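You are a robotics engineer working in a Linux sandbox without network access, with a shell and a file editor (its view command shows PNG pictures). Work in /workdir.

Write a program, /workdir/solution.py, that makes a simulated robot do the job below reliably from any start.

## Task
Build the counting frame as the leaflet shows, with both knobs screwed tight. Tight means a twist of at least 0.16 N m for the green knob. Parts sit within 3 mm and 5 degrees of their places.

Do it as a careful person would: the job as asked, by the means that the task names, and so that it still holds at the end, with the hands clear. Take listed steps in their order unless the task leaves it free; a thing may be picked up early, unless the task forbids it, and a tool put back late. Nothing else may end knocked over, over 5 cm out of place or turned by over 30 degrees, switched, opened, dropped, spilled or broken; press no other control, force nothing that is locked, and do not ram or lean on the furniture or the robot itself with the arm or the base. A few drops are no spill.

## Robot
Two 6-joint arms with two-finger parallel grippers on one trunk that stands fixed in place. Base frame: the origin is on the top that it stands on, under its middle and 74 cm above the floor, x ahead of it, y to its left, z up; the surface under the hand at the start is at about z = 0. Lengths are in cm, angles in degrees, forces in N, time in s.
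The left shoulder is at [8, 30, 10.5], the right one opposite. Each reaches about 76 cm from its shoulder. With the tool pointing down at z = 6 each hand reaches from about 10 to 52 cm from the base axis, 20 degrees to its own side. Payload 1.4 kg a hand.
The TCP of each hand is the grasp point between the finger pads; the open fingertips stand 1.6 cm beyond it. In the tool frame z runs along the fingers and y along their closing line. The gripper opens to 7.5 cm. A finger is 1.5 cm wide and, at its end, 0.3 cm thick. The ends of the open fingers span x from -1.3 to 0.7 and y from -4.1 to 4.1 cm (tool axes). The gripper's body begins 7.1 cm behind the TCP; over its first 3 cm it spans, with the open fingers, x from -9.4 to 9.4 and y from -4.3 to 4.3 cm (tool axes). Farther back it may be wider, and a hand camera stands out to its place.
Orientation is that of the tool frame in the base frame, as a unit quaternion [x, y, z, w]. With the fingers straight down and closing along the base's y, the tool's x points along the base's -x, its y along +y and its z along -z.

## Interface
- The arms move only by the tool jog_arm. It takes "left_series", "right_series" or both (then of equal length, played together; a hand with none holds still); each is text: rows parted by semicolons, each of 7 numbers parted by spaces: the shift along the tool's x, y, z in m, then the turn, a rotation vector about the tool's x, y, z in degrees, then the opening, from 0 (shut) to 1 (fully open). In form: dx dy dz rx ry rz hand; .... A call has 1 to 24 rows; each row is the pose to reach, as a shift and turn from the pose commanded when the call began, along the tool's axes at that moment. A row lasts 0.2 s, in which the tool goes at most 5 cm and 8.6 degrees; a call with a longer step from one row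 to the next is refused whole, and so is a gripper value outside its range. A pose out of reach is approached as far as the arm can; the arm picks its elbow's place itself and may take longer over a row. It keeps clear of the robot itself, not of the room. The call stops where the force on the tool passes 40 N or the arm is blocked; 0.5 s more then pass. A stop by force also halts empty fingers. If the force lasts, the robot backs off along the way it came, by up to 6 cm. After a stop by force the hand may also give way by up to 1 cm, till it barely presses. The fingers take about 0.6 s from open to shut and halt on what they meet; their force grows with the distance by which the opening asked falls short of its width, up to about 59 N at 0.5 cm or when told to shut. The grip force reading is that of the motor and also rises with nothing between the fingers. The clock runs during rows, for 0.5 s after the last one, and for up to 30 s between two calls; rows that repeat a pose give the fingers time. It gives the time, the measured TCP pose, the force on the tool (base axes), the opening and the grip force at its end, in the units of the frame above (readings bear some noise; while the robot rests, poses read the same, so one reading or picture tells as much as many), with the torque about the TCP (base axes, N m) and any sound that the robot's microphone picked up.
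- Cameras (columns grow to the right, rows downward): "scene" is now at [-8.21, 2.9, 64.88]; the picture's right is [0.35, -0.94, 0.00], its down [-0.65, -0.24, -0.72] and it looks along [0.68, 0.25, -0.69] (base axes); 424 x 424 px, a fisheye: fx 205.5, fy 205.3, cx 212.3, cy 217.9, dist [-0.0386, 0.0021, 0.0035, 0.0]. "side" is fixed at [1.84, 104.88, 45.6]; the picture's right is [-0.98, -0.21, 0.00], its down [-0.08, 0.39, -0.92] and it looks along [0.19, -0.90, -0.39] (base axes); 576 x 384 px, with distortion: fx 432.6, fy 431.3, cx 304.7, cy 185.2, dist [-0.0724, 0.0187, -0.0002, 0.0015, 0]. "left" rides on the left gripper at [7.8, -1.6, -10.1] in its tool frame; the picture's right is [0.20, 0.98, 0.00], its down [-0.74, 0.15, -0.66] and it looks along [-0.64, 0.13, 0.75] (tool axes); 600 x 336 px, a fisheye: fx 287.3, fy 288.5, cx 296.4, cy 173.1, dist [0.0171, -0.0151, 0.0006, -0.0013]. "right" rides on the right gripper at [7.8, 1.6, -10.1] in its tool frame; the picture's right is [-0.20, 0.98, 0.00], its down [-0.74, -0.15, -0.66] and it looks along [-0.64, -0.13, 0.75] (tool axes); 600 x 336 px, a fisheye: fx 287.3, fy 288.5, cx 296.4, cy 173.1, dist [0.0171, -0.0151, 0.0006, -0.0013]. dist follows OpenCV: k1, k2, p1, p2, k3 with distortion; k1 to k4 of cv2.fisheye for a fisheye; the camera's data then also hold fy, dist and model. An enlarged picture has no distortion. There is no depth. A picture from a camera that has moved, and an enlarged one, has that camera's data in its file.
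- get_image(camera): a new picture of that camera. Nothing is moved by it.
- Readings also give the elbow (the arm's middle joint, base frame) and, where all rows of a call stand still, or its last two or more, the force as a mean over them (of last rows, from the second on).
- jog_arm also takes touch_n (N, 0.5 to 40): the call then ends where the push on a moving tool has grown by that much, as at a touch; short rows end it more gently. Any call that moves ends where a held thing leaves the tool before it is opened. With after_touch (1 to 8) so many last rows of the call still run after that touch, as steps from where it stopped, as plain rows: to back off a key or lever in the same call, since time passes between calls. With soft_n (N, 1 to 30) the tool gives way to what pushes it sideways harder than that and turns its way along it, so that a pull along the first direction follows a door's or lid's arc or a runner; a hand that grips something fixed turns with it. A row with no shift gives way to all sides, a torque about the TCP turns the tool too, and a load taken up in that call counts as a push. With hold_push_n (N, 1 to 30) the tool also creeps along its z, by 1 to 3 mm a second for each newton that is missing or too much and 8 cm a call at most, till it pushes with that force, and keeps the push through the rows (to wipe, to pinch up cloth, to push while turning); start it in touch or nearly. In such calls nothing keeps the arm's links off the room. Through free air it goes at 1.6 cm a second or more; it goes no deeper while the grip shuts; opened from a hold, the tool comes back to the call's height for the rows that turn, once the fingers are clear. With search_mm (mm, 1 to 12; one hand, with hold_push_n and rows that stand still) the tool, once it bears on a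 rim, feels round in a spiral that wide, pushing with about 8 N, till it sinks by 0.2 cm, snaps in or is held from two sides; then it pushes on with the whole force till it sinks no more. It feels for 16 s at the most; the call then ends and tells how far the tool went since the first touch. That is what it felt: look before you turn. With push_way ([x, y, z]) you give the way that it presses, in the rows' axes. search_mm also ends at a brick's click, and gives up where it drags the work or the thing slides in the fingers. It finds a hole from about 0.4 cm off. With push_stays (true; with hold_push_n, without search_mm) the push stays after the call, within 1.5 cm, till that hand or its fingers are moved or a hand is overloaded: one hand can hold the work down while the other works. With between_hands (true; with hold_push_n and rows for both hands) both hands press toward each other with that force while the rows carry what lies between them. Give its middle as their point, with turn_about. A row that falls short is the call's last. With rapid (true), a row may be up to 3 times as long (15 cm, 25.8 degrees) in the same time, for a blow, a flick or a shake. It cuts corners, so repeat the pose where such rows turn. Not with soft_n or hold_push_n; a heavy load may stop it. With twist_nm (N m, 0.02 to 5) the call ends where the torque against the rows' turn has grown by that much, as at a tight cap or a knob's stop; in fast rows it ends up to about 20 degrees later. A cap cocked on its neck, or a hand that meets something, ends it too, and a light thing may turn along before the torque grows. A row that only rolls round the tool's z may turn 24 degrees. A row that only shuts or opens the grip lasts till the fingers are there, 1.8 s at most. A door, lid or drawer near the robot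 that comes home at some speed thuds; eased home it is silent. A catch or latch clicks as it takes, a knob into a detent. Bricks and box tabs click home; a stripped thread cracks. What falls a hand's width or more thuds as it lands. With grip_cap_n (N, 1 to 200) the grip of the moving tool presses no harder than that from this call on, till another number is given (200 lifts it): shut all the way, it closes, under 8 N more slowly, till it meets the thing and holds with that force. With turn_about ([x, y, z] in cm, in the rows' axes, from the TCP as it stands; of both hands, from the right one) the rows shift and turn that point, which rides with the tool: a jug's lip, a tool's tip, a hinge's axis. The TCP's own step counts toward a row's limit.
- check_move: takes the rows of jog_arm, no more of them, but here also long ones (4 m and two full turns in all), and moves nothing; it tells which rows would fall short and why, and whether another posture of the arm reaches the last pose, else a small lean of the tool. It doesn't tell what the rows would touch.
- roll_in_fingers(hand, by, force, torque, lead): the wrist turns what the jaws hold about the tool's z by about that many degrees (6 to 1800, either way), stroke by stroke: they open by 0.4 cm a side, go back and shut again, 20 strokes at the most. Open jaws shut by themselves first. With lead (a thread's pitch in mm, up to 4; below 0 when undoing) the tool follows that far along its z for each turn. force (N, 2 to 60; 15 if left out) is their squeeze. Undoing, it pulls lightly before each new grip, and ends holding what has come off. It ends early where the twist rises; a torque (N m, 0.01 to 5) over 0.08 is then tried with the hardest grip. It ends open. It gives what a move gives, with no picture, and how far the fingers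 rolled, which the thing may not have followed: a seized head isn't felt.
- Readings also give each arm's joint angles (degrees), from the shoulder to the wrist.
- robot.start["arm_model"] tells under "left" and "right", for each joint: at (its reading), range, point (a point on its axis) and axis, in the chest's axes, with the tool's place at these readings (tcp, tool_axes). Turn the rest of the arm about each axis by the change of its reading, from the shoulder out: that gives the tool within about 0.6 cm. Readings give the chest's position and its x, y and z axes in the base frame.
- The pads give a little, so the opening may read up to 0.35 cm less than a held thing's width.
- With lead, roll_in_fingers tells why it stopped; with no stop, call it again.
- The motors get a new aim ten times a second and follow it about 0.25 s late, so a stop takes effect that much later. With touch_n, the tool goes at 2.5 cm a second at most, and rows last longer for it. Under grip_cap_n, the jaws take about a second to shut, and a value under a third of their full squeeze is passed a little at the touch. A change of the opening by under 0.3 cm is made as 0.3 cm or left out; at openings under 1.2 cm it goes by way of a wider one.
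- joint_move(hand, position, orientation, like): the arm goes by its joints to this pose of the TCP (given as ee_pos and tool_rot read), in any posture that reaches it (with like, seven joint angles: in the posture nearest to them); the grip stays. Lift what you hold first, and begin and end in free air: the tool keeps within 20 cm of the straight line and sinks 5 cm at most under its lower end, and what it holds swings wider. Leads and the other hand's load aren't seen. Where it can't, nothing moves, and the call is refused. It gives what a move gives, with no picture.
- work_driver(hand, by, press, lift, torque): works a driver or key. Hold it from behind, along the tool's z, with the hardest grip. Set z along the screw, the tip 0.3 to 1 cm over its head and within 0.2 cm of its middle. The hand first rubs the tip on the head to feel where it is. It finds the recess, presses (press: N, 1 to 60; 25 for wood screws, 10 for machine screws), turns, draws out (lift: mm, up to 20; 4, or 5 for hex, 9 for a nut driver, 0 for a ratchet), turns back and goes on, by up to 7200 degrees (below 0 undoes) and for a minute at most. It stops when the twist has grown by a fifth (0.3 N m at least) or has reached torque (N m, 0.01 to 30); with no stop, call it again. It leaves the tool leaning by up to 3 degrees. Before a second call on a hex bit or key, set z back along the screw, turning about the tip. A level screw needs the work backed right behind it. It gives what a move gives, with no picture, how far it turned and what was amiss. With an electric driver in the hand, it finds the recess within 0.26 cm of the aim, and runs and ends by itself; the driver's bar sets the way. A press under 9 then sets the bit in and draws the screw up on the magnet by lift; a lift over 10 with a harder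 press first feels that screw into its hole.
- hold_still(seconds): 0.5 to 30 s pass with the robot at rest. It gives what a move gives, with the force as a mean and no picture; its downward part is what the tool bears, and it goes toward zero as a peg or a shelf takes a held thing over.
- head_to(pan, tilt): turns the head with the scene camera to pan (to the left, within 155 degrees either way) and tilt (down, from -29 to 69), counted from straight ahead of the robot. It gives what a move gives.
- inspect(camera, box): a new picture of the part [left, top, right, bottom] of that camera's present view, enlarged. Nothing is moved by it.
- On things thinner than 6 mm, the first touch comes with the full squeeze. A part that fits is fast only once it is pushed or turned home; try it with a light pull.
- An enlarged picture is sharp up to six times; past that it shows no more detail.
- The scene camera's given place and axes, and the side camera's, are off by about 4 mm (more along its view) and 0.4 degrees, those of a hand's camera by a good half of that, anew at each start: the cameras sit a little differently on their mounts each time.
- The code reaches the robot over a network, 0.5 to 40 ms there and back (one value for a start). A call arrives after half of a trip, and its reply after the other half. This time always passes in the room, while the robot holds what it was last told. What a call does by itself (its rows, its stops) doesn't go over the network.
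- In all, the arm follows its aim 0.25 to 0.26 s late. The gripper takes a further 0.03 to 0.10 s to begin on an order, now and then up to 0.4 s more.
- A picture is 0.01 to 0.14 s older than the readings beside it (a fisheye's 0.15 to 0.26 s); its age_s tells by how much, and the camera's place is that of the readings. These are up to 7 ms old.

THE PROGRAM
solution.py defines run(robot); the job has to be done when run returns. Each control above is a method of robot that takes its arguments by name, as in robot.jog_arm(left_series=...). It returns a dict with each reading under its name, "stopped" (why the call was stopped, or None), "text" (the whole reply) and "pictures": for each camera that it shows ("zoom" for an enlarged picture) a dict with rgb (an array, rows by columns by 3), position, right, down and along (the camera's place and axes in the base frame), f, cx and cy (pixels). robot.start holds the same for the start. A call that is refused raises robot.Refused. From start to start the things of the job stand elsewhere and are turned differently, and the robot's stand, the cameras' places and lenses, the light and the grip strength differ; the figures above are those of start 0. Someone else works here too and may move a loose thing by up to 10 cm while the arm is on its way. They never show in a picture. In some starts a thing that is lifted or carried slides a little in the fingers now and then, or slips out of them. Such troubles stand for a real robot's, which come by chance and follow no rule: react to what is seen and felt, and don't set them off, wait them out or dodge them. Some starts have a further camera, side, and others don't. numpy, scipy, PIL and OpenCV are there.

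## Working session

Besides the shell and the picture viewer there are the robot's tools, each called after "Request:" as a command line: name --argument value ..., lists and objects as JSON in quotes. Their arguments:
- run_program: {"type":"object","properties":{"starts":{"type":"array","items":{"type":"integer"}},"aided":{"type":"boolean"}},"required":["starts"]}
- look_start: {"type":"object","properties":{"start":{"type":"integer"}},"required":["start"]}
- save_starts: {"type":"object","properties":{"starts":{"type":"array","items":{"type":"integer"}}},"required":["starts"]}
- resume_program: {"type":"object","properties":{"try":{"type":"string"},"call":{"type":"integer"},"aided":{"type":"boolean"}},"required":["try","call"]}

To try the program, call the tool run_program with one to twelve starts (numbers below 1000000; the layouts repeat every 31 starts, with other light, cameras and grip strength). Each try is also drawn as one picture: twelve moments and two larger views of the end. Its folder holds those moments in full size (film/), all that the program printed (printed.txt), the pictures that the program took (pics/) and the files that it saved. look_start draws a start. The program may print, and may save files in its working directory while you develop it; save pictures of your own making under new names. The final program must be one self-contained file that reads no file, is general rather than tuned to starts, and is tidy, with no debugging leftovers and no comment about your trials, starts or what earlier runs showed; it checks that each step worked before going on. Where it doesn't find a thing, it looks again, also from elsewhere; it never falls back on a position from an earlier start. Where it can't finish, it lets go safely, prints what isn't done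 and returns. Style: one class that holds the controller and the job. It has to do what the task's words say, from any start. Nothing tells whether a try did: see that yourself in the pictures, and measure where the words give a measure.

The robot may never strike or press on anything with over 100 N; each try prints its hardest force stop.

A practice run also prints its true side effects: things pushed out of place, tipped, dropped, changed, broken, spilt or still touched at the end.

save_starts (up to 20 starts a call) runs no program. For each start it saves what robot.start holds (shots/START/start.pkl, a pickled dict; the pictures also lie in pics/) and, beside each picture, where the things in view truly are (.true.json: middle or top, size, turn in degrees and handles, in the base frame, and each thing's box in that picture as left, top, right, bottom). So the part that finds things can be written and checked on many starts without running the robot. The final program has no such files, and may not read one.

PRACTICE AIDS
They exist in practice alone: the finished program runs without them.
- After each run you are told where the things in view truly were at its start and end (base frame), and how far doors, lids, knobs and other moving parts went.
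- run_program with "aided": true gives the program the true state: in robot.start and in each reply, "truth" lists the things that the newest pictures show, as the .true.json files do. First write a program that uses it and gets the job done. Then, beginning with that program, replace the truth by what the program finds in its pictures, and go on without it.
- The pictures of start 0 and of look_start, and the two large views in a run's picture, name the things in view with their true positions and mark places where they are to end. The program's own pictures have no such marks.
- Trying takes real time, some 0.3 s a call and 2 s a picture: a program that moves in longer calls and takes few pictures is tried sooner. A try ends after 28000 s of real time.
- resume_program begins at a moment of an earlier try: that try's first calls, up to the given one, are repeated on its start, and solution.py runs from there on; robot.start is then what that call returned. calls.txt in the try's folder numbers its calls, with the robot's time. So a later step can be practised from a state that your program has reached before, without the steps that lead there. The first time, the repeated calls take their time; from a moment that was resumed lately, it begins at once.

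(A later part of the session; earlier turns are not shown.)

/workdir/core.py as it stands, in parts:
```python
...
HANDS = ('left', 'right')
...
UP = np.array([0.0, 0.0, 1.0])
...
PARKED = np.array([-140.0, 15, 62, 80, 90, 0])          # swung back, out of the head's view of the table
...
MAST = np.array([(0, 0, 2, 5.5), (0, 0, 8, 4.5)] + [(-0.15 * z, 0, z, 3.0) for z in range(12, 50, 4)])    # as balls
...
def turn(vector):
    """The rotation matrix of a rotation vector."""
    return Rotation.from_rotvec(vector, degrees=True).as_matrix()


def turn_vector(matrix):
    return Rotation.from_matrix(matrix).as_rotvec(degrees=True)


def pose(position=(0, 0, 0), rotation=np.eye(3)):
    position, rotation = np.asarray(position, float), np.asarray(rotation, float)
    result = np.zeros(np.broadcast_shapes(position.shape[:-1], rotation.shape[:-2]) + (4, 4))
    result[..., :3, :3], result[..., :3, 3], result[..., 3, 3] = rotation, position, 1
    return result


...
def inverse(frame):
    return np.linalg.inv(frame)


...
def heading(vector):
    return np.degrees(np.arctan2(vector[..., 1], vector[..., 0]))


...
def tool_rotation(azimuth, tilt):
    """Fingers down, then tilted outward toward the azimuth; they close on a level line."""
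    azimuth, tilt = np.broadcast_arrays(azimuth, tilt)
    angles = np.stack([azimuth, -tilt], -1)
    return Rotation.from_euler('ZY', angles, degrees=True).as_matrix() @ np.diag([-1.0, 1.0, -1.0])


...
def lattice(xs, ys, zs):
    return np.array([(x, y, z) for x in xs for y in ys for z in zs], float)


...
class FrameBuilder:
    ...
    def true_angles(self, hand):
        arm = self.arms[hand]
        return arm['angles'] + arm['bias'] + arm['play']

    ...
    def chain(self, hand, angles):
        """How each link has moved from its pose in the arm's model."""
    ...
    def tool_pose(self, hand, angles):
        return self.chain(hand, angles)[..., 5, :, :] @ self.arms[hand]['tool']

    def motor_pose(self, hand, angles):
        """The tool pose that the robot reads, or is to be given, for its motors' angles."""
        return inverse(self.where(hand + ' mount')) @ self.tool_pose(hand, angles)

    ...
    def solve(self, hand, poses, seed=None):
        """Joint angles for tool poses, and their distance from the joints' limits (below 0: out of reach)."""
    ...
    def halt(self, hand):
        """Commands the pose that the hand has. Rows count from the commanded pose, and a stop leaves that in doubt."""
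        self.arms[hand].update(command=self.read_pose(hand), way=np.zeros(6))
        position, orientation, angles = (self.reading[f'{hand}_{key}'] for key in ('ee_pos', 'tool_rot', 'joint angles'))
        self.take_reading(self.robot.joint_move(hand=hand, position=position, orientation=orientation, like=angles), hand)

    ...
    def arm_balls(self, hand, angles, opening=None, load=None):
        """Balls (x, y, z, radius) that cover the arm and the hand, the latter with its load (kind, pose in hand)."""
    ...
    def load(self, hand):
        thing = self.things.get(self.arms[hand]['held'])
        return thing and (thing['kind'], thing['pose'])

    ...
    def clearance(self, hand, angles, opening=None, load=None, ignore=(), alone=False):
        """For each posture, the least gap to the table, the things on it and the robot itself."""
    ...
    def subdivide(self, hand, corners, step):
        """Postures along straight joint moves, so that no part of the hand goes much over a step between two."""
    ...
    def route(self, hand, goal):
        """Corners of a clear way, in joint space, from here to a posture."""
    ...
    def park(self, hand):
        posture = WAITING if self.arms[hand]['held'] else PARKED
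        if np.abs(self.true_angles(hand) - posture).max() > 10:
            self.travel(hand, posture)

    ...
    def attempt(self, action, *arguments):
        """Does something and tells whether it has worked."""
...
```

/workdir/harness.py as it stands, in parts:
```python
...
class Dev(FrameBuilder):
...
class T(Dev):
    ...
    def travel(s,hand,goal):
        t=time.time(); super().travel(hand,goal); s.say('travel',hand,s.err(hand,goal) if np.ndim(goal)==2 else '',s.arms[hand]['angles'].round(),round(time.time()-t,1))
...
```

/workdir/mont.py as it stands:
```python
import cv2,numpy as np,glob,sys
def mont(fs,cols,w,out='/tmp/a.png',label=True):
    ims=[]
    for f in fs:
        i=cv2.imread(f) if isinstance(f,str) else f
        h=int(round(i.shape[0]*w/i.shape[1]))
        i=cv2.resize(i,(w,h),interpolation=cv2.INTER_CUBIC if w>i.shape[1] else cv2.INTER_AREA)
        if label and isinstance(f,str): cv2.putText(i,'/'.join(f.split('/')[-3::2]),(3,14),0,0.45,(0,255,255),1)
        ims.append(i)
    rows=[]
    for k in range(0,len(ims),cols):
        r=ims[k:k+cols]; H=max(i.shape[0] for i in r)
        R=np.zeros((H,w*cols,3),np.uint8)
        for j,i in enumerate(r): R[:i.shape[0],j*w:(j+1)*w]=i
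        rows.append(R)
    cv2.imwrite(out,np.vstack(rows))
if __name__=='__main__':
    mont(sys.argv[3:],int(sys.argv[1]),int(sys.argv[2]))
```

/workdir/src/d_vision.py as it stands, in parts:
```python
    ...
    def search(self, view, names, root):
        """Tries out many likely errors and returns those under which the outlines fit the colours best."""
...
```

```bash
cd /workdir; grep -n "APPROACH.*knob\|!!\|travel\|taken" runs/036_start13/log.txt | sed -n '/knob/,$p' | cut -c1-200 | head -60; python3 - <<'E'
import pickle
s=pickle.load(open('/workdir/shots/8/start.pkl','rb')); print(s['arm_model']['left']); print(s['chest position'])
E
```

```text
436:APPROACH right knob 2 [ 42.8  -36.62   2.16] tilt 20
437:  [435] travel right [ 0.49 -0.07  0.33] rot [-0.5 -0.8 -0. ] [ -9.   7. 109.  38.  94.   6.] 2.8
448:  [449] taken: width 2.62 grip [-0.07  0.01  1.09] knob 2: true [41.7, -45.2, 4.2] yaw 153.0 tilt 0 | est-true [0.14 0.03 0.18] lean 0.3
449:  [451] travel right [ 0.14 -0.2  -0.  ] rot [-0.3  0.3 -0.3] [ 58.   7.  71.  82.  77. -38.] 8.2
476:APPROACH right knob 1 [ 13.58 -37.54   2.33] tilt 15
477:  [491] travel right [ 0.12 -0.22  0.05] rot [-0.3 -0.4  0.2] [-71. -15. 133.  70.  87.  20.] 3.3
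481:  [495] !! None ["right hand out of reach, approached as far as the arm can: row 2 (row 2: the arm would meet the robot's body; short by 0.3 cm and 0.0 degrees)"]
483:  [497] !! None ["right hand out of reach, approached as far as the arm can: row 1 (row 1: the arm would meet the robot's body; short by 2.9 cm and 3.0 degrees)"]
484:  [499] !! None ["right hand out of reach, approached as far as the arm can: row 1 (row 1: the arm would meet the robot's body; short by 3.0 cm and 3.0 degrees)"]
485:  [501] !! None ["right hand out of reach, approached as far as the arm can: row 1 (row 1: the arm would meet the robot's body; short by 3.0 cm and 3.0 degrees)"]
486:  [503] !! None ["right hand out of reach, approached as far as the arm can: row 1 (row 1: the arm would meet the robot's body; short by 2.9 cm and 3.0 degrees)"]
492:  [509] travel right  [-139.   14.   62.   75.   91.    2.] 1.9
521:APPROACH right knob 1 [ 13.6  -37.19   2.33] tilt 15
522:  [518] travel right [ 0.09 -0.04 -0.29] rot [-0.3 -0.3  0.3] [-71. -16. 134.  70.  87.  20.] 2.6
526:  [522] !! None ["right hand out of reach, approached as far as the arm can: row 2 (row 2: the arm would meet the robot's body; short by 0.4 cm and 0.0 degrees)"]
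528:  [524] !! None ["right hand out of reach, approached as far as the arm can: row 1 (row 1: the arm would meet the robot's body; short by 2.6 cm and 3.0 degrees)"]
529:  [526] !! None ["right hand out of reach, approached as far as the arm can: row 1 (row 1: the arm would meet the robot's body; short by 2.6 cm and 3.0 degrees)"]
530:  [528] !! None ["right hand out of reach, approached as far as the arm can: row 1 (row 1: the arm would meet the robot's body; short by 2.6 cm and 3.0 degrees)"]
531:  [530] !! None ["right hand out of reach, approached as far as the arm can: row 1 (row 1: the arm would meet the robot's body; short by 2.8 cm and 3.0 degrees)"]
538:  [537] travel right  [-140.   13.   63.   75.   90.    2.] 1.8
567:APPROACH right knob 1 [ 13.79 -37.16   2.33] tilt 15
568:  [546] travel right [ 0.14  0.1  -0.1 ] rot [-0.9 -0.3 -0.4] [-70. -17. 134.  70.  87.  22.] 2.7
572:  [550] !! None ["right hand out of reach, approached as far as the arm can: row 2 (row 2: the arm would meet the robot's body; short by 0.4 cm and 0.0 degrees)"]
574:  [552] !! None ["right hand out of reach, approached as far as the arm can: row 1 (row 1: the arm would meet the robot's body; short by 2.8 cm and 3.0 degrees)"]
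575:  [554] !! None ["right hand out of reach, approached as far as the arm can: row 1 (row 1: the arm would meet the robot's body; short by 2.7 cm and 3.0 degrees)"]
576:  [556] !! None ["right hand out of reach, approached as far as the arm can: row 1 (row 1: the arm would meet the robot's body; short by 2.7 cm and 3.0 degrees)"]
577:  [558] !! None ["right hand out of reach, approached as far as the arm can: row 1 (row 1: the arm would meet the robot's body; short by 2.7 cm and 3.0 degrees)"]
579:  [560] !! None ["right hand out of reach, approached as far as the arm can: row 1 (row 1: the arm would meet the robot's body; short by 0.3 cm and 2.0 degrees)"]
585:  [566] travel right  [-139.   14.   62.   75.   91.    1.] 1.7
614:APPROACH right knob 1 [ 14.37 -36.91   2.33] tilt 15
615:  [575] travel right [-0.    0.03 -0.21] rot [-0.1 -0.3  0.5] [-68. -16. 134.  70.  87.  23.] 2.5
619:  [579] !! None ["right hand out of reach, approached as far as the arm can: row 2 (row 2: the arm would meet the robot's body; short by 0.4 cm and 0.0 degrees)"]
621:  [581] !! None ["right hand out of reach, approached as far as the arm can: row 1 (row 1: the arm would meet the robot's body; short by 2.3 cm and 3.0 degrees)"]
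622:  [583] !! None ["right hand out of reach, approached as far as the arm can: row 1 (row 1: the arm would meet the robot's body; short by 2.3 cm and 3.0 degrees)"]
623:  [585] !! None ["right hand out of reach, approached as far as the arm can: row 1 (row 1: the arm would meet the robot's body; short by 2.5 cm and 4.0 degrees)"]
624:  [587] !! None ["right hand out of reach, approached as far as the arm can: row 1 (row 1: the arm would meet the robot's body; short by 2.3 cm and 4.0 degrees)"]
630:  [592] taken: width 2.62 grip [-0.16  0.01  1.83] knob 1: true [14.6, -36.9, 4.2] yaw 119.0 tilt 0 | est-true [ 0.12 -0.05  0.06] lean 0.4
631:  [595] travel right [ 0.08  0.06 -0.29] rot [ 0.4 -0.2 -0.4] [81. 31. 81. 76. 88.  6.] 9.3
636:APPROACH right knob 1 [11.9  -0.33  2.09] tilt 27
637:  [601] travel right [ 0.3  -0.09 -0.36] rot [-0.8  0.3 -0.6] [ 86.  -9. 128.  33. 101.  27.] 1.4
646:  [609] taken: width 2.65 grip [-0.43  0.    0.85] knob 1: true [12.3, 0.0, 4.1] yaw -76.0 tilt 0 | est-true [ 0.08  0.09 -0.03] lean 0.6
647:  [611] travel right [-0.12  0.12 -0.1 ] rot [-0.1  0.6 -1.2] [ 83. -31. 103.  80.  75. -27.] 9.4
667:APPROACH right knob 2 [23.   -3.06 20.09] tilt 35
668:  [637] travel right [-0.14 -0.25 -1.04] rot [-1.4  1.1  0.5] [ 60. -14.  95.  61.  89.   1.] 1.5
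722:APPROACH right knob 1 [  7.08 -13.87  20.09] tilt 35
723:  [760] travel right [ 0.02 -0.02 -0.06] rot [0.2 0.4 0.1] [ 88. -43. 105.  77.  87.  -1.] 1.2
795:  [944] travel right  [-140.   15.   61.   75.   91.    2.] 2.9
{'at': [0.51, 25.02, 0.0, 76.71, 78.75, 89.29, 0.99], 'range': [[-148.0, 173.0], [-88.0, 118.0], [0.0, 0.0], [2.0, 175.0], [-88.0, 88.0], [2.0, 178.0], [-118.0, 118.0]], 'point': [[6.0, 30.0, -4.09], [8.0, 29.98, 0.0], [8.0, 29.98, 0.0], [19.16, 29.88, 23.93], [44.37, 29.65, 24.82], [48.26, 29.62, 17.39], [44.28, 29.61, 13.89]], 'axis': [[0.0, 0.0, -1.0], [0.009, 1.0, 0.0], [0.0, 0.0, 0.0], [0.009, 1.0, 0.0], [0.009, 1.0, 0.0], [0.9999, -0.009, -0.0085], [0.0086, 0.0124, 0.9999]], 'slides': [False, False, False, False, False, False, False], 'tcp': [39.77, 29.41, 0.83], 'tool_axes': [[-0.9999, -0.0083, 0.0087], [-0.0084, 0.9999, -0.0123], [-0.0086, -0.0124, -0.9999]]}
[0.0, -0.02, 10.49]
```

```bash
cd /workdir; sed -n 495,545p runs/036_start8/log.txt | cut -c1-200 | grep -v "^     "; ls runs/036_start8/ov_04[789]* runs/036_start8/ov_05[0-3]*; ls runs/036_start8/film; ls shots/8/pics shots/13/pics
```

```text
APPROACH left knob 1 [ 12.14 -19.26   1.99] tilt 35
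  [476] travel right  [-141.   15.   61.   77.   89.    1.] 4.3
Setback: no clear way for the left hand.
  [487] see scene f795 base:0.65/278 [ 0.06 -0.01 -0.  ]
  [487] see scene f795 base:0.65/272 [-0.02  0.01 -0.  ] knob 1:0.00/25 [-0.01  0.01  0.  ]
  [487] shows scene knob 1 [ 0. 25.]
  [487] see scene f206 base:0.47/78 [0. 0. 0.] knob 1:0.91/12 [-0.09  0.16  0.  ]
  [487] see scene f375 base:0.68/37 [ 0.01  0.   -0.  ] knob 1:0.90/12 [-0.11 -0.1   0.  ]
  [487] see scene f451 base:0.64/159 [-0.01  0.01  0.  ] knob 1:0.85/12 [-0.03 -0.    0.  ]
  [487] see scene f404 
  [487] see scene f516 base:0.67/44 [ 0. -0.  0.] knob 1:0.83/13 [-0.01 -0.    0.  ]
  [487] see scene f590 base:0.65/207 [-0.01  0.01  0.  ]
  [487] see scene f523 
SURVEY wanting []
== start_knob('knob', 9.8, 19.3) real 792: call 487 t=782.7
APPROACH left knob 1 [ 11.6  -19.62   2.09] tilt 27
  [491] travel left [-0.41  0.06  1.04] rot [-0.6 -0.4 -0.5] [ 88.  40.  62.  63. 111.  53.] 9.0
  [492] confirm left ('knob 1',) 0.80/28 | 0.80/28 [-0.03 -0.01  0.  ] 
  [493] !! None ["left hand out of reach, approached as far as the arm can: row 1 (row 1: the arm would meet the robot's body; short by 2.4 cm and 3.0 degrees)"]
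  [494] !! stopped (left hand): the arm was blocked (hand on the robot's body); the commanded pose is now the measured one ["stopped (left hand): the arm was blocked (hand on the robot's body); the co
  [494] glide [-1.34  0.69  3.13] rot [-0.4 -0.3 -0.5] F [-1.2, 0.6, 1.7]
  [495] confirm left ('knob 1',) 0.83/28 | 0.84/28 [-0.01 -0.01  0.  ] 
  [496] !! None ["left hand out of reach, approached as far as the arm can: row 1 (row 1: the arm would meet the robot's body; short by 1.9 cm and 1.0 degrees)"]
  [497] glide [-2.14  1.12  4.95] rot [-0.5 -0.3 -0.5] F [0.0, -0.3, 1.4]
  [498] !! None ["left hand out of reach, approached as far as the arm can: row 1 (row 1: the arm would meet the robot's body; short by 3.0 cm and 6.0 degrees)"]
  [500] !! None ["left hand out of reach, approached as far as the arm can: row 1 (row 1: the arm would meet the robot's body; short by 3.5 cm and 6.0 degrees)"]
  [502] !! None ["left hand out of reach, approached as far as the arm can: row 1 (row 1: the arm would meet the robot's body; short by 3.4 cm and 6.0 degrees)"]
  [504] !! None ["left hand out of reach, approached as far as the arm can: row 1 (row 1: the arm would meet the robot's body; short by 3.4 cm and 6.0 degrees)"]
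  [505] settle x8 3.06 -> 3.08
  [506] !! None ["left hand out of reach, approached as far as the arm can: row 1 (row 1: the arm would meet the robot's body; short by 1.5 cm and 2.0 degrees)"]
  [507] nod short 3.80 F [0.6, -1.4, 0.4] knob 1: true [12.3, -20.0, 1.2] yaw -53.0 tilt 0 | est-true [-0.19  0.05  0.  ] lean 0.0
  [507] at knob 1: true [12.3, -20.0, 1.2] yaw -53.0 tilt 0 | est-true [-0.19  0.05  0.  ] lean 0.0
  [508] see left f287 base:0.45/164 [-0.01 -0.   -0.  ] knob 1:0.80/28 [-0.01 -0.    0.  ] rail:0.00/13
Setback: the left hand has not got hold of the knob 1.
  [511] glide [ 0.16  0.04 -0.04] rot [ 0.1  0.2 -0.2] F [0.1, 0.6, -2.7]
runs/036_start8/ov_0474_right.jpg
runs/036_start8/ov_0487_scene.jpg
runs/036_start8/ov_0492_left.jpg
runs/036_start8/ov_0495_left.jpg
runs/036_start8/ov_0508_left.jpg
runs/036_start8/ov_0523_scene.jpg
runs/036_start8/ov_0528_left.jpg
runs/036_start8/ov_0531_left.jpg
00_0s.png
01_27s.png
02_87s.png
03_129s.png
04_181s.png
05_294s.png
06_411s.png
07_639s.png
08_750s.png
09_783s.png
10_929s.png
11_1019s.png
shots/13/pics:
000_left.json
000_left.png
000_left.true.json
000_right.json
000_right.png
000_right.true.json
000_scene.json
000_scene.png
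000_scene.true.json
000_side.json
000_side.png
000_side.true.json

shots/8/pics:
000_left.json
000_left.png
000_left.true.json
000_right.json
000_right.png
000_right.true.json
000_scene.json
000_scene.png
000_scene.true.json
000_side.json
000_side.png
000_side.true.json
```

```bash
cd /workdir; python3 mont.py 2 760 runs/036_start8/ov_0492_left.jpg runs/036_start8/ov_0495_left.jpg shots/8/pics/000_side.png runs/036_start13/ov_0496_right.jpg runs/036_start8/film/09_783s.png runs/036_start8/film/10_929s.png
```

```text
[ WARN:0@0.042] global loadsave.cpp:275 findDecoder imread_('runs/036_start13/ov_0496_right.jpg'): can't open/read file: check file path/integrity
Traceback (most recent call last):
  File "/workdir/mont.py", line 18, in <module>
    mont(sys.argv[3:],int(sys.argv[1]),int(sys.argv[2]))
    ~~~~^^^^^^^^^^^^^^^^^^^^^^^^^^^^^^^^^^^^^^^^^^^^^^^^
  File "/workdir/mont.py", line 6, in mont
    h=int(round(i.shape[0]*w/i.shape[1]))
                ^^^^^^^
AttributeError: 'NoneType' object has no attribute 'shape'
```

View /tmp/a.png

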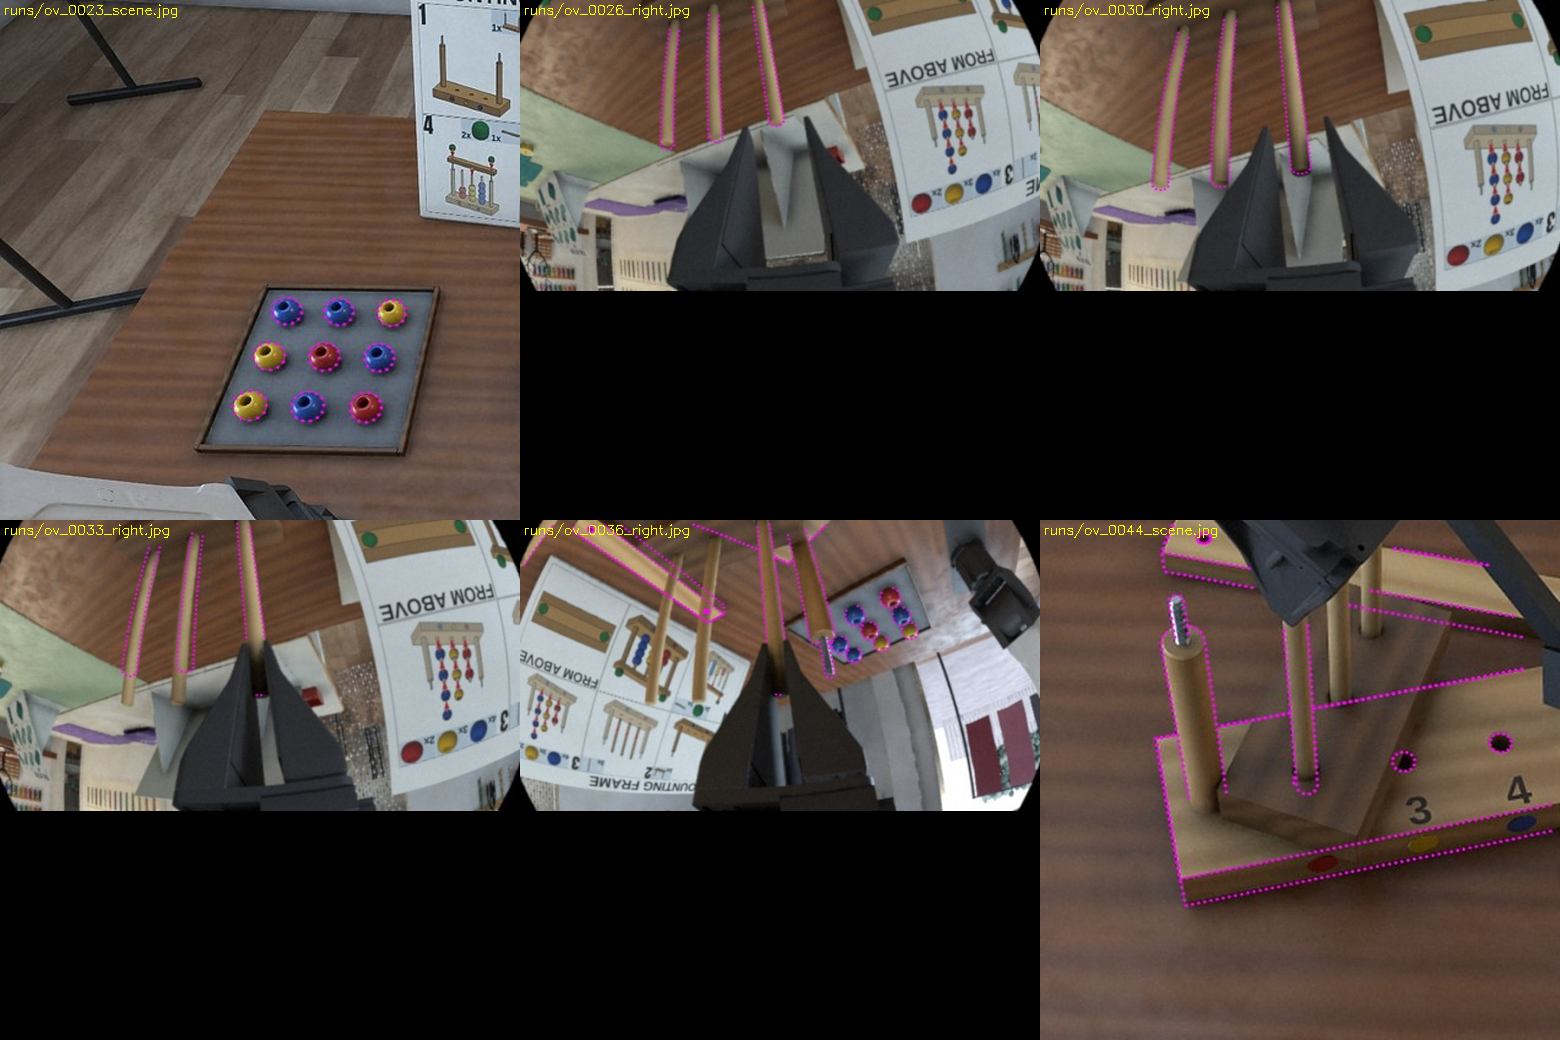

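```bash
cd /workdir; python3 mont.py 2 700 runs/036_start8/ov_0495_left.jpg shots/8/pics/000_side.png $(ls runs/036_start13/ov_049*right.jpg | tail -1) $(ls runs/036_start13/ov_050*right.jpg | head -1)
```

```text
(no output)
```

View /tmp/a.png

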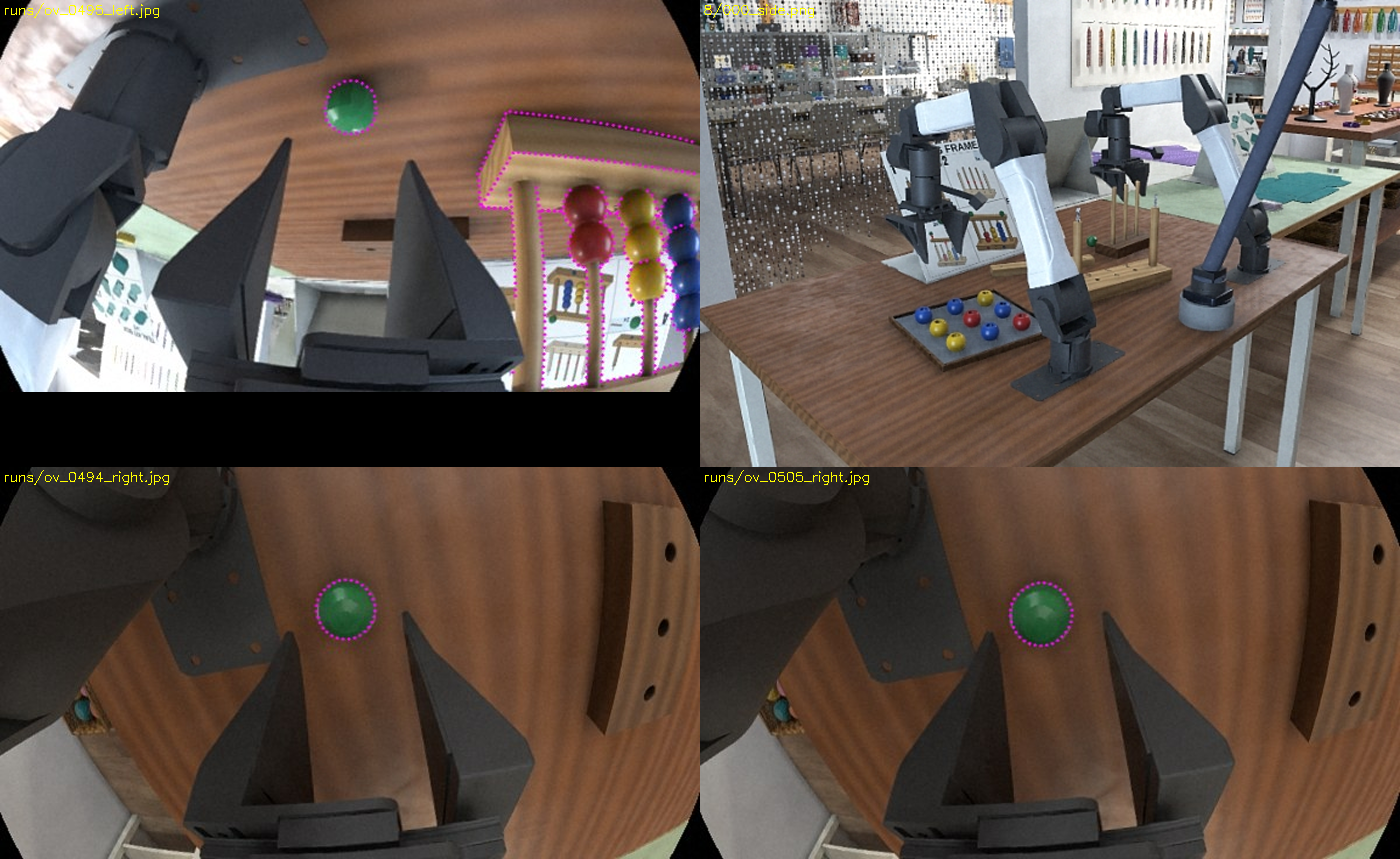

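```bash
cd /workdir; cat > t44.py <<'E'
from harness import *
def rows_for(cmd,poses,op):
    st=inverse(cmd)@np.array(poses)
    return '; '.join(' '.join(f'{v:.5f}' for v in [*(s[:3,3]/100),*turn_vector(s[:3,:3]),op/7.5]) for s in st)
def probe(robot,count):
    b=Dev(robot); b.shots=False
    for h in HANDS: b.attempt(b.rise,h)
    for h in HANDS: b.park(h)
    rng=np.random.default_rng(1); out=[]
    for h in HANDS:
        arm=b.arms[h]; b.travel(h,np.array([0,0,62,84,90,0.])); b.halt(h); start=b.true_angles(h); n=0; t0=time.time()
        while n<count:
            c=[(6,30),(6,-30),(0,0)][rng.integers(3)]; a=rng.uniform(-100,100); r=rng.uniform(6,19)
            p=np.array([c[0]+r*np.cos(np.radians(a)),c[1]+r*np.sin(np.radians(a)),rng.choice([2,2,2,13,19])])
            if p[0]<4 or abs(p[1])>50: continue
            tool=pose(p,tool_rotation(heading(p-arm['points'][0])+rng.uniform(-125,125),rng.uniform(-35,43)))
            ups=pose(np.outer([12,9,6,4,3,2,1,0],UP))@tool
            q,m=b.solve(h,ups)
            if m[-1]<0: continue
            k=int(np.argmax(m>-2)); q=q[k:]; op=4.7
            cl=b.clearance(h,q,op,None,('table',))
            if cl[0]<0 or cl[-1]>6 or cl[-1]<-3: continue
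            try: way=b.subdivide(h,b.route(h,q[0]),1)
            except RuntimeError: continue
            way=way[np.linspace(0,len(way)-1,25-len(q)+1).astype(int)[1:-1]]
            qs=np.vstack([way,q]); t=time.time()
            try: r=robot.check_move(**{h+'_series':rows_for(arm['command'],b.motor_pose(h,qs),op)})
            except robot.Refused as e: print('refused',e); n+=1; continue
            out.append((h,qs,len(q),r['text'],cl)); n+=1
            if n<4: print(round(time.time()-t,2),len(qs),cl,r['text'][:600],[k for k in r])
        print(h,time.time()-t0); b.park(h)
    pickle.dump((out,{k:v for k,v in b.__dict__.items() if k!='robot'}),open('probe.pkl','wb'))
E
cat > solution.py <<'E'
import sys; sys.path.insert(0,'/workdir')
from t44 import *
def run(robot): probe(robot,6)
E
```

```text
(no output)
```

Request:
run_program --starts '[8]' --aided true

```text
start 8: the program ran to its end; ended at 56 s after 30 calls; force stops 0; side effects: none; picture: runs/037_start8/film.png
truly, at the start (base frame, cm): counting frame base middle [22.0, -0.9, 9.3], turned 77.0 degrees; wooden rod middle [36.1, -16.7, 8.5], turned -90.0 degrees; wooden rod middle [36.1, -21.2, 8.5], turned -90.0 degrees; wooden rod middle [36.1, -25.7, 8.5], turned -90.0 degrees; red wooden bead middle [28.4, 31.8, 1.8], turned -100.0 degrees; red wooden bead middle [21.1, 26.5, 1.8], turned -100.0 degrees; yellow wooden bead middle [23.2, 39.1, 1.8], turned -100.0 degrees; yellow wooden bead middle [33.7, 24.4, 1.8], turned -100.0 degrees; yellow wooden bead middle [29.5, 38.1, 1.8], turned -100.0 degrees; blue wooden bead middle [22.1, 32.8, 1.8], turned -100.0 degrees; blue wooden bead middle [27.4, 25.5, 1.8], turned -100.0 degrees; blue wooden bead middle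 [35.8, 37.0, 1.8], turned -100.0 degrees; blue wooden bead middle [34.7, 30.7, 1.8], turned -100.0 degrees; top rail middle [40.6, 2.2, 0.9], turned -118.0 degrees; green knob middle [12.3, -20.0, 1.2], turned -53.0 degrees; green knob middle [43.7, -17.8, 1.2], turned 96.0 degrees
truly, at the end (base frame, cm): counting frame base middle [22.0, -0.9, 9.3], turned 77.0 degrees; wooden rod middle [36.1, -16.7, 8.5], turned -90.0 degrees; wooden rod middle [36.1, -21.2, 8.5], turned -90.0 degrees; wooden rod middle [36.1, -25.7, 8.5], turned -90.0 degrees; red wooden bead middle [28.4, 31.8, 1.8], turned -100.0 degrees; red wooden bead middle [21.1, 26.5, 1.8], turned -100.0 degrees; yellow wooden bead middle [23.2, 39.1, 1.8], turned -100.0 degrees; yellow wooden bead middle [33.7, 24.4, 1.8], turned -100.0 degrees; yellow wooden bead middle [29.5, 38.1, 1.8], turned -100.0 degrees; blue wooden bead middle [22.1, 32.8, 1.8], turned -100.0 degrees; blue wooden bead middle [27.4, 25.5, 1.8], turned -100.0 degrees; blue wooden bead middle [35.8, 37.0, 1.8], turned -100.0 degrees; blue wooden bead middle [34.7, 30.7, 1.8], turned -100.0 degrees; top rail middle [40.6, 2.2, 0.9], turned -118.0 degrees; green knob middle [12.3, -20.0, 1.2], turned -53.0 degrees; green knob middle [43.7, -17.8, 1.2], turned 96.0 degrees
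0.09 24 [2.15 1.89 1.65] every row is in reach ['stopped', 'text', 'every row is in reach', 'truth', 'pictures']
0.17 24 [0.79 1.71 1.   0.64 0.38 0.24 0.03] left hand would fall short: row 20, 21, 22, 23, 24 (row 20: the arm would meet the robot's body; short by 2.3 cm and 0.0 degrees; no clear posture reaches the last pose from here) ['stopped', 'text', 'left hand would fall short', 'truth', 'pictures']
0.19 24 [ 1.04  0.41 -0.01 -0.26 -0.59 -0.91 -1.59 -2.16] left hand would fall short: row 20, 21, 22, 23, 24 (row 20: the arm would meet the robot's body; short by 1.6 cm and 0.0 degrees; no clear posture reaches the last pose from here) ['stopped', 'text', 'left hand would fall short', 'truth', 'pictures']
left 1.1503663063049316
0.12 24 [3.32 4.01 4.03 3.03 2.03 1.03 0.03] right hand would fall short: row 20, 21, 22, 23, 24 (row 20: the arm would meet the robot's body; short by 1.4 cm and 0.0 degrees; no clear posture reaches the last pose from here; it does with the tool turned by [-14.0, -3.0, 4.0] degrees about the base axes) ['stopped', 'text', 'right hand would fall short', 'truth', 'pictures']
0.14 24 [1.88 2.65 2.76 2.52 2.38 2.04 1.52] right hand would fall short: row 20, 21, 22, 23, 24 (row 20: the arm would meet the robot's body; short by 1.7 cm and 0.0 degrees; no clear posture reaches the last pose from here) ['stopped', 'text', 'right hand would fall short', 'truth', 'pictures']
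0.13 24 [ 1.54  1.39  0.91  0.56  0.32  0.04 -0.23 -0.35] right hand would fall short: row 22, 23, 24 (row 22: the arm would meet the robot's body; short by 1.2 cm and 0.0 degrees; no clear posture reaches the last pose from here; it does with the tool turned by [-14.0, 6.0, 2.0] degrees about the base axes) ['stopped', 'text', 'right hand would fall short', 'truth', 'pictures']
right 0.7922377586364746
```

```bash
cd /workdir; sed -i 's/probe(robot,6)/probe(robot,700)/' solution.py; sed -i 's/if n<4: print/if n<0: print/' t44.py
```

```text
(no output)
```

Request:
run_program --starts '[8]' --aided true

```text
start 8: the program ran to its end; ended at 142 s after 1418 calls; force stops 0; side effects: none; picture: runs/038_start8/film.png
truly, at the start (base frame, cm): counting frame base middle [22.0, -0.9, 9.3], turned 77.0 degrees; wooden rod middle [36.1, -16.7, 8.5], turned -90.0 degrees; wooden rod middle [36.1, -21.2, 8.5], turned -90.0 degrees; wooden rod middle [36.1, -25.7, 8.5], turned -90.0 degrees; red wooden bead middle [28.4, 31.8, 1.8], turned -100.0 degrees; red wooden bead middle [21.1, 26.5, 1.8], turned -100.0 degrees; yellow wooden bead middle [23.2, 39.1, 1.8], turned -100.0 degrees; yellow wooden bead middle [33.7, 24.4, 1.8], turned -100.0 degrees; yellow wooden bead middle [29.5, 38.1, 1.8], turned -100.0 degrees; blue wooden bead middle [22.1, 32.8, 1.8], turned -100.0 degrees; blue wooden bead middle [27.4, 25.5, 1.8], turned -100.0 degrees; blue wooden bead middle [35.8, 37.0, 1.8], turned -100.0 degrees; blue wooden bead middle [34.7, 30.7, 1.8], turned -100.0 degrees; top rail middle [40.6, 2.2, 0.9], turned -118.0 degrees; green knob middle [12.3, -20.0, 1.2], turned -53.0 degrees; green knob middle [43.7, -17.8, 1.2],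 turned 96.0 degrees
truly, at the end (base frame, cm): counting frame base middle [22.0, -0.9, 9.3], turned 77.0 degrees; wooden rod middle [36.1, -16.7, 8.5], turned -90.0 degrees; wooden rod middle [36.1, -21.2, 8.5], turned -90.0 degrees; wooden rod middle [36.1, -25.7, 8.5], turned -90.0 degrees; red wooden bead middle [28.4, 31.8, 1.8], turned -100.0 degrees; red wooden bead middle [21.1, 26.5, 1.8], turned -100.0 degrees; yellow wooden bead middle [23.2, 39.1, 1.8], turned -100.0 degrees; yellow wooden bead middle [33.7, 24.4, 1.8], turned -100.0 degrees; yellow wooden bead middle [29.5, 38.1, 1.8], turned -100.0 degrees; blue wooden bead middle [22.1, 32.8, 1.8], turned -100.0 degrees; blue wooden bead middle [27.4, 25.5, 1.8], turned -100.0 degrees; blue wooden bead middle [35.8, 37.0, 1.8], turned -100.0 degrees; blue wooden bead middle [34.7, 30.7, 1.8], turned -100.0 degrees; top rail middle [40.6, 2.2, 0.9], turned -118.0 degrees; green knob middle [12.3, -20.0, 1.2], turned -53.0 degrees; green knob middle [43.7, -17.8, 1.2], turned 96.0 degrees
left 116.05843877792358
right 111.43071413040161
```

```bash
cd /workdir; cat > t45.py <<'E'
from harness import *
import re
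def samples(run='runs/038_start8'):
    out,d=pickle.load(open(run+'/probe.pkl','rb')); b=Dev.__new__(Dev); b.__dict__.update(d); b.shots=False
    for h in HANDS: b.arms[h]['angles']=PARKED.copy()
    free,hit=[],[]
    for h,qs,k,text,cl in out:
        m=re.search(r"\(row (\d+): ([^;]*); short by ([\d.]+) cm and ([\d.]+)",text)
        n=len(qs) if not m else int(m[1])-1
        free+=[(h,q) for q in qs[max(0,len(qs)-k-2):n]]
        if m and 'meet' in m[2] and n>0:
            d=np.linalg.norm(b.tool_pose(h,qs[n])[:3,3]-b.tool_pose(h,qs[n-1])[:3,3]); hit.append((h,qs[n],qs[n-1],d,float(m[3]),m[2]))
    return b,free,hit
if __name__=='__main__':
    b,free,hit=samples(); print(len(free),len(hit),set(x[-1] for x in hit))
    rows=[]
    for h,q,q0,d,s,_ in hit:
        limbs,tool=b.arm_balls(h,q,4.7); o=HANDS[h=='left']; ol,ot=b.arm_balls(o,PARKED)
        mine=np.vstack([limbs[0],tool[0]]); best=[]
        for nm,A,off,B in (('mast',mine[3:],3,MAST),('own',mine[21:],21,limbs[0,:9]),('other',mine[3:],3,np.vstack([ol[0],ot[0]]))):
            g=np.linalg.norm(A[:,None,:3]-B[:,:3],axis=2)-A[:,None,3]-B[:,3]; i,j=np.unravel_index(g.argmin(),g.shape); best.append((g.min(),nm,i+off-21,j))
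        rows.append((*min(best),d,s,b.clearance(h,q,4.7,None,('table',))[0]))
    import collections
    for nm in('mast','own','other'):
        c=collections.defaultdict(list)
        for r in rows:
            if r[1]==nm: c[r[2],r[3]].append(r[0])
        print(nm)
        for k,v in sorted(c.items()): print('  ',tuple(map(int,k)),len(v),np.percentile(v,[0,50,90,100]))
    print(np.percentile([r[-1] for r in rows],[0,10,50,90,99,100]))
E
python3 t45.py
```

```text
10044 447 {'the arm would meet the other arm', "the arm would meet the robot's body"}
mast
   (-9, 5) 1 [1.62 1.62 1.62 1.62]
   (-9, 6) 1 [4.93 4.93 4.93 4.93]
   (-8, 5) 1 [1.47 1.47 1.47 1.47]
   (-8, 6) 6 [1.43 3.23 3.8  4.24]
   (-7, 6) 7 [0.85 1.76 2.51 2.53]
   (-1, 3) 1 [0.8 0.8 0.8 0.8]
   (-1, 4) 1 [2.06 2.06 2.06 2.06]
   (0, 0) 2 [-0.24 -0.2  -0.18 -0.17]
   (0, 1) 14 [-1.61  1.58  3.2   3.65]
   (0, 2) 1 [1.38 1.38 1.38 1.38]
   (10, 1) 1 [-0.36 -0.36 -0.36 -0.36]
   (11, 5) 1 [2.11 2.11 2.11 2.11]
   (12, 1) 4 [-1.28 -0.    0.74  1.04]
   (18, 1) 1 [-1.66 -1.66 -1.66 -1.66]
   (19, 0) 4 [-0.1   0.59  1.16  1.34]
   (20, 0) 1 [0.15 0.15 0.15 0.15]
   (22, 0) 1 [0.89 0.89 0.89 0.89]
   (22, 1) 1 [-0.85 -0.85 -0.85 -0.85]
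   (26, 1) 1 [-0.37 -0.37 -0.37 -0.37]
   (28, 1) 4 [-0.37  0.46  0.84  0.95]
   (29, 1) 6 [-0.71 -0.14  0.66  0.94]
   (30, 1) 2 [0.24 0.61 0.92 0.99]
   (31, 1) 3 [-0.19  0.55  1.51  1.75]
   (32, 1) 5 [0.42 0.77 3.16 4.54]
   (34, 1) 2 [0.2  0.95 1.56 1.71]
   (35, 0) 2 [0.05 1.13 2.   2.22]
   (35, 1) 6 [-1.45 -0.79 -0.53 -0.42]
   (35, 2) 1 [0.39 0.39 0.39 0.39]
   (35, 3) 1 [-0.35 -0.35 -0.35 -0.35]
   (35, 4) 3 [2.78 4.02 4.29 4.35]
   (35, 5) 1 [1.94 1.94 1.94 1.94]
   (36, 0) 2 [-0.22 -0.01  0.16  0.2 ]
   (38, 0) 1 [1.44 1.44 1.44 1.44]
   (39, 1) 1 [-0.71 -0.71 -0.71 -0.71]
   (41, 1) 1 [-0.09 -0.09 -0.09 -0.09]
   (43, 1) 1 [-0.06 -0.06 -0.06 -0.06]
   (45, 1) 2 [-0.14 -0.13 -0.11 -0.11]
   (46, 1) 3 [-0.06  0.75  1.07  1.15]
   (47, 1) 2 [-0.23  0.14  0.43  0.5 ]
   (48, 1) 1 [0.89 0.89 0.89 0.89]
   (49, 1) 6 [-0.35  0.86  3.11  5.13]
   (50, 1) 2 [0.41 0.51 0.58 0.6 ]
   (51, 1) 2 [0.45 1.48 2.3  2.51]
   (52, 1) 7 [-1.13  0.38  0.99  1.29]
   (52, 4) 3 [2.17 4.03 5.41 5.75]
   (52, 5) 1 [2.12 2.12 2.12 2.12]
own
   (0, 1) 41 [-2.68 -0.84  0.18  2.62]
   (0, 3) 10 [-0.28  0.06  0.66  1.39]
   (0, 4) 10 [-1.31 -0.23  1.4   5.  ]
   (0, 5) 5 [0.96 2.45 3.38 3.69]
   (6, 1) 2 [2.27 2.31 2.34 2.35]
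   (10, 1) 1 [3.81 3.81 3.81 3.81]
   (12, 1) 1 [2.13 2.13 2.13 2.13]
   (13, 1) 1 [2.27 2.27 2.27 2.27]
   (15, 1) 4 [1.94 3.37 4.55 4.77]
   (16, 1) 11 [-0.87  2.    3.62  4.96]
   (18, 1) 5 [-0.72  0.26  2.86  3.58]
   (23, 1) 1 [0.79 0.79 0.79 0.79]
   (26, 1) 1 [0.99 0.99 0.99 0.99]
   (29, 1) 18 [-0.36  0.61  2.93  4.45]
   (30, 1) 2 [0.23 0.39 0.52 0.55]
   (32, 1) 47 [-0.17  1.34  3.38  4.94]
   (33, 1) 9 [0.2  1.72 3.09 3.96]
   (34, 1) 3 [0.31 0.97 1.35 1.45]
   (36, 1) 1 [0.6 0.6 0.6 0.6]
   (38, 1) 1 [0.41 0.41 0.41 0.41]
   (42, 1) 1 [1.17 1.17 1.17 1.17]
   (43, 1) 2 [0.11 1.8  3.14 3.48]
   (45, 1) 2 [0.42 0.58 0.71 0.74]
   (46, 1) 16 [-0.2   0.64  2.75  3.91]
   (47, 1) 2 [0.06 0.35 0.58 0.64]
   (48, 1) 4 [0.04 0.27 0.57 0.65]
   (49, 1) 46 [-0.95  1.04  3.52  4.88]
   (50, 1) 15 [-0.04  1.29  3.02  4.11]
   (51, 1) 6 [0.1  0.6  0.73 0.78]
other
   (0, 0) 2 [1.3  2.58 3.61 3.86]
   (22, 0) 2 [0.24 1.18 1.93 2.12]
   (23, 0) 1 [2.91 2.91 2.91 2.91]
   (25, 0) 3 [1.16 1.54 4.21 4.88]
   (29, 0) 7 [0.84 3.29 6.03 6.11]
   (30, 0) 3 [3.05 4.38 4.56 4.61]
   (31, 0) 1 [1.74 1.74 1.74 1.74]
   (32, 0) 2 [4.66 5.73 6.59 6.81]
   (34, 0) 2 [3.15 4.42 5.44 5.7 ]
   (34, 1) 1 [4.45 4.45 4.45 4.45]
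   (35, 0) 1 [0.79 0.79 0.79 0.79]
   (35, 1) 9 [1.47 1.99 3.37 3.45]
   (35, 4) 1 [0.91 0.91 0.91 0.91]
   (36, 0) 2 [4.06 5.5  6.66 6.95]
   (37, 0) 1 [0.64 0.64 0.64 0.64]
   (38, 0) 1 [3.97 3.97 3.97 3.97]
   (39, 0) 3 [-0.24  1.62  2.27  2.43]
   (42, 0) 2 [3.03 3.75 4.32 4.47]
   (44, 0) 1 [2.24 2.24 2.24 2.24]
   (46, 0) 3 [4.84 5.66 5.84 5.88]
   (49, 0) 2 [1.54 2.94 4.06 4.34]
   (52, 0) 3 [2.94 2.98 3.36 3.46]
   (52, 1) 2 [1.65 3.09 4.24 4.53]
   (52, 3) 1 [2.47 2.47 2.47 2.47]
   (52, 4) 2 [0.59 1.48 2.19 2.37]
[-3.68 -1.61  0.37  2.77  4.15  4.75]
```

```bash
cd /workdir; cat > t46.py <<'E'
from t45 import *
from scipy.spatial import cKDTree
b,free,hit=samples()
def clouds(items):
    """per frame: balls of the moving arm, in that frame (left-arm coordinates), and sample index"""
    res={k:[] for k in('world','l0','l1')}
    for h in HANDS:
        idx=np.array([i for i,x in enumerate(items) if x[0]==h]); q=np.array([items[i][1] for i in idx]); o=HANDS[h=='left']
        limbs,tool=b.arm_balls(h,q,4.7); allb=np.hstack([limbs[:,10:],tool])
        def add(k,B,frames,side):
            p=B[...,:3] if frames is None else np.einsum('nij,nkj->nki',frames[:,:3,:3],B[...,:3])+frames[:,None,:3,3]
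            if k=='world': p=p*[1,1,1]; p[...,1]=np.abs(p[...,1])
            else:
                a=b.arms[side]; base=a['points'][0]*[1,1,0]; p=(p-base)@turn([0,0,a['at'][0]*a['axes'][0,2]])
                if k=='l1':
                    s=(a['points'][1]-base)@turn([0,0,a['at'][0]*a['axes'][0,2]]); p=(p-s)@turn([0,a['at'][1],0])
            ids=np.broadcast_to(np.arange(B.shape[1])-(B.shape[1]-tool.shape[1]),B.shape[:2])
            res[k].append(np.column_stack([p.reshape(-1,3),B[...,3].ravel(),np.repeat(idx,B.shape[1]),ids.ravel()]))
        add('world',allb,None,None)
        L=inverse(b.chain(h,q)); Lo=inverse(b.chain(o,np.tile(PARKED,(len(q),1))))
        for k,j in(('l0',0),('l1',1)): add(k,tool,L[:,j],h); add(k,allb,Lo[:,j],o)
    return {k:np.vstack(v) for k,v in res.items()}
F=clouds(free); H=clouds(hit)
grids={'world':np.vstack([lattice(np.arange(-2,14,1.),np.arange(17,44,1.),np.arange(-6,12,1.)),lattice(np.arange(-8,7,1.),np.arange(0,5,1.),np.arange(0,44,1.))]),
       'l0':lattice(np.arange(-6,9,1.),np.arange(-5,6,1.),np.arange(4,18,1.)),'l1':lattice(np.arange(-6,7,1.),np.arange(-3,4,1.),np.arange(-4,30,1.))}
def dist(C,P,k=1):
    best=np.full((len(C),0),0.)
    for r in np.unique(P[:,3]):
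        best=np.hstack([best,cKDTree(P[P[:,3]==r,:3]).query(C,k=[*range(1,k+1)])[0]-r])
    return np.sort(best,1)[:,k-1]
if __name__=='__main__':
  cand=[]
  for k,C in grids.items():
    R=dist(C,F[k],4); ok=(R>1.5)&(R<9); C,R=C[ok],R[ok]
    G=np.array([ (np.linalg.norm(C[:,None]-P[:,:3],axis=2)-P[:,3]).min(1)-R for i in range(len(hit)) for P in [H[k][H[k][:,4]==i]]]).T
    cand+=[(k,c,r,g) for c,r,g in zip(C,R,G)]
  G=np.array([c[3] for c in cand]); cur=np.full(len(hit),5.)
  for it in range(16):
    loss=(np.maximum(np.minimum(G,cur),0)**1.5).sum(1); i=loss.argmin(); cur=np.minimum(cur,G[i])
    print(cand[i][0],cand[i][1],round(cand[i][2],1),'->',np.percentile(cur,[50,75,90,97,100]),(cur>1).sum())
E
time python3 t46.py
```

```text
l0 [1. 0. 9.] 5.5 -> [2.39 5.   5.   5.   5.  ] 361
world [ 6. 22.  2.] 4.2 -> [1.3  3.31 5.   5.   5.  ] 262
world [3. 1. 6.] 1.8 -> [0.98 1.73 2.66 4.53 5.  ] 220
world [ 7. 39.  4.] 2.2 -> [0.83 1.4  1.86 2.53 5.  ] 184
l1 [ 3.  0. -2.] 1.9 -> [0.59 1.15 1.66 2.32 5.  ] 133
world [-4.  0. 21.] 4.3 -> [0.57 1.13 1.62 2.19 5.  ] 132
world [3. 3. 3.] 2.4 -> [0.5  1.02 1.49 2.03 5.  ] 115
world [ 8. 20.  4.] 1.7 -> [0.43 0.94 1.41 1.88 5.  ] 100
l1 [-1.  0.  4.] 4.8 -> [0.31 0.88 1.33 1.72 5.  ] 88
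world [2. 0. 9.] 2.0 -> [0.27 0.83 1.28 1.67 5.  ] 81
world [ 9. 40.  3.] 1.6 -> [0.23 0.75 1.22 1.66 5.  ] 71
world [ 6. 20.  4.] 2.1 -> [0.19 0.71 1.14 1.64 5.  ] 62
world [ 5. 40.  4.] 2.4 -> [0.17 0.66 1.08 1.57 5.  ] 54
world [ 9. 21.  4.] 1.5 -> [0.13 0.65 1.03 1.46 5.  ] 49
l1 [ 3.  0. -1.] 2.1 -> [0.08 0.62 1.01 1.42 5.  ] 46
world [ 4. 19.  1.] 3.1 -> [0.06 0.55 0.98 1.42 5.  ] 44
real	0m16.276s
user	0m15.700s
sys	0m0.712s
```

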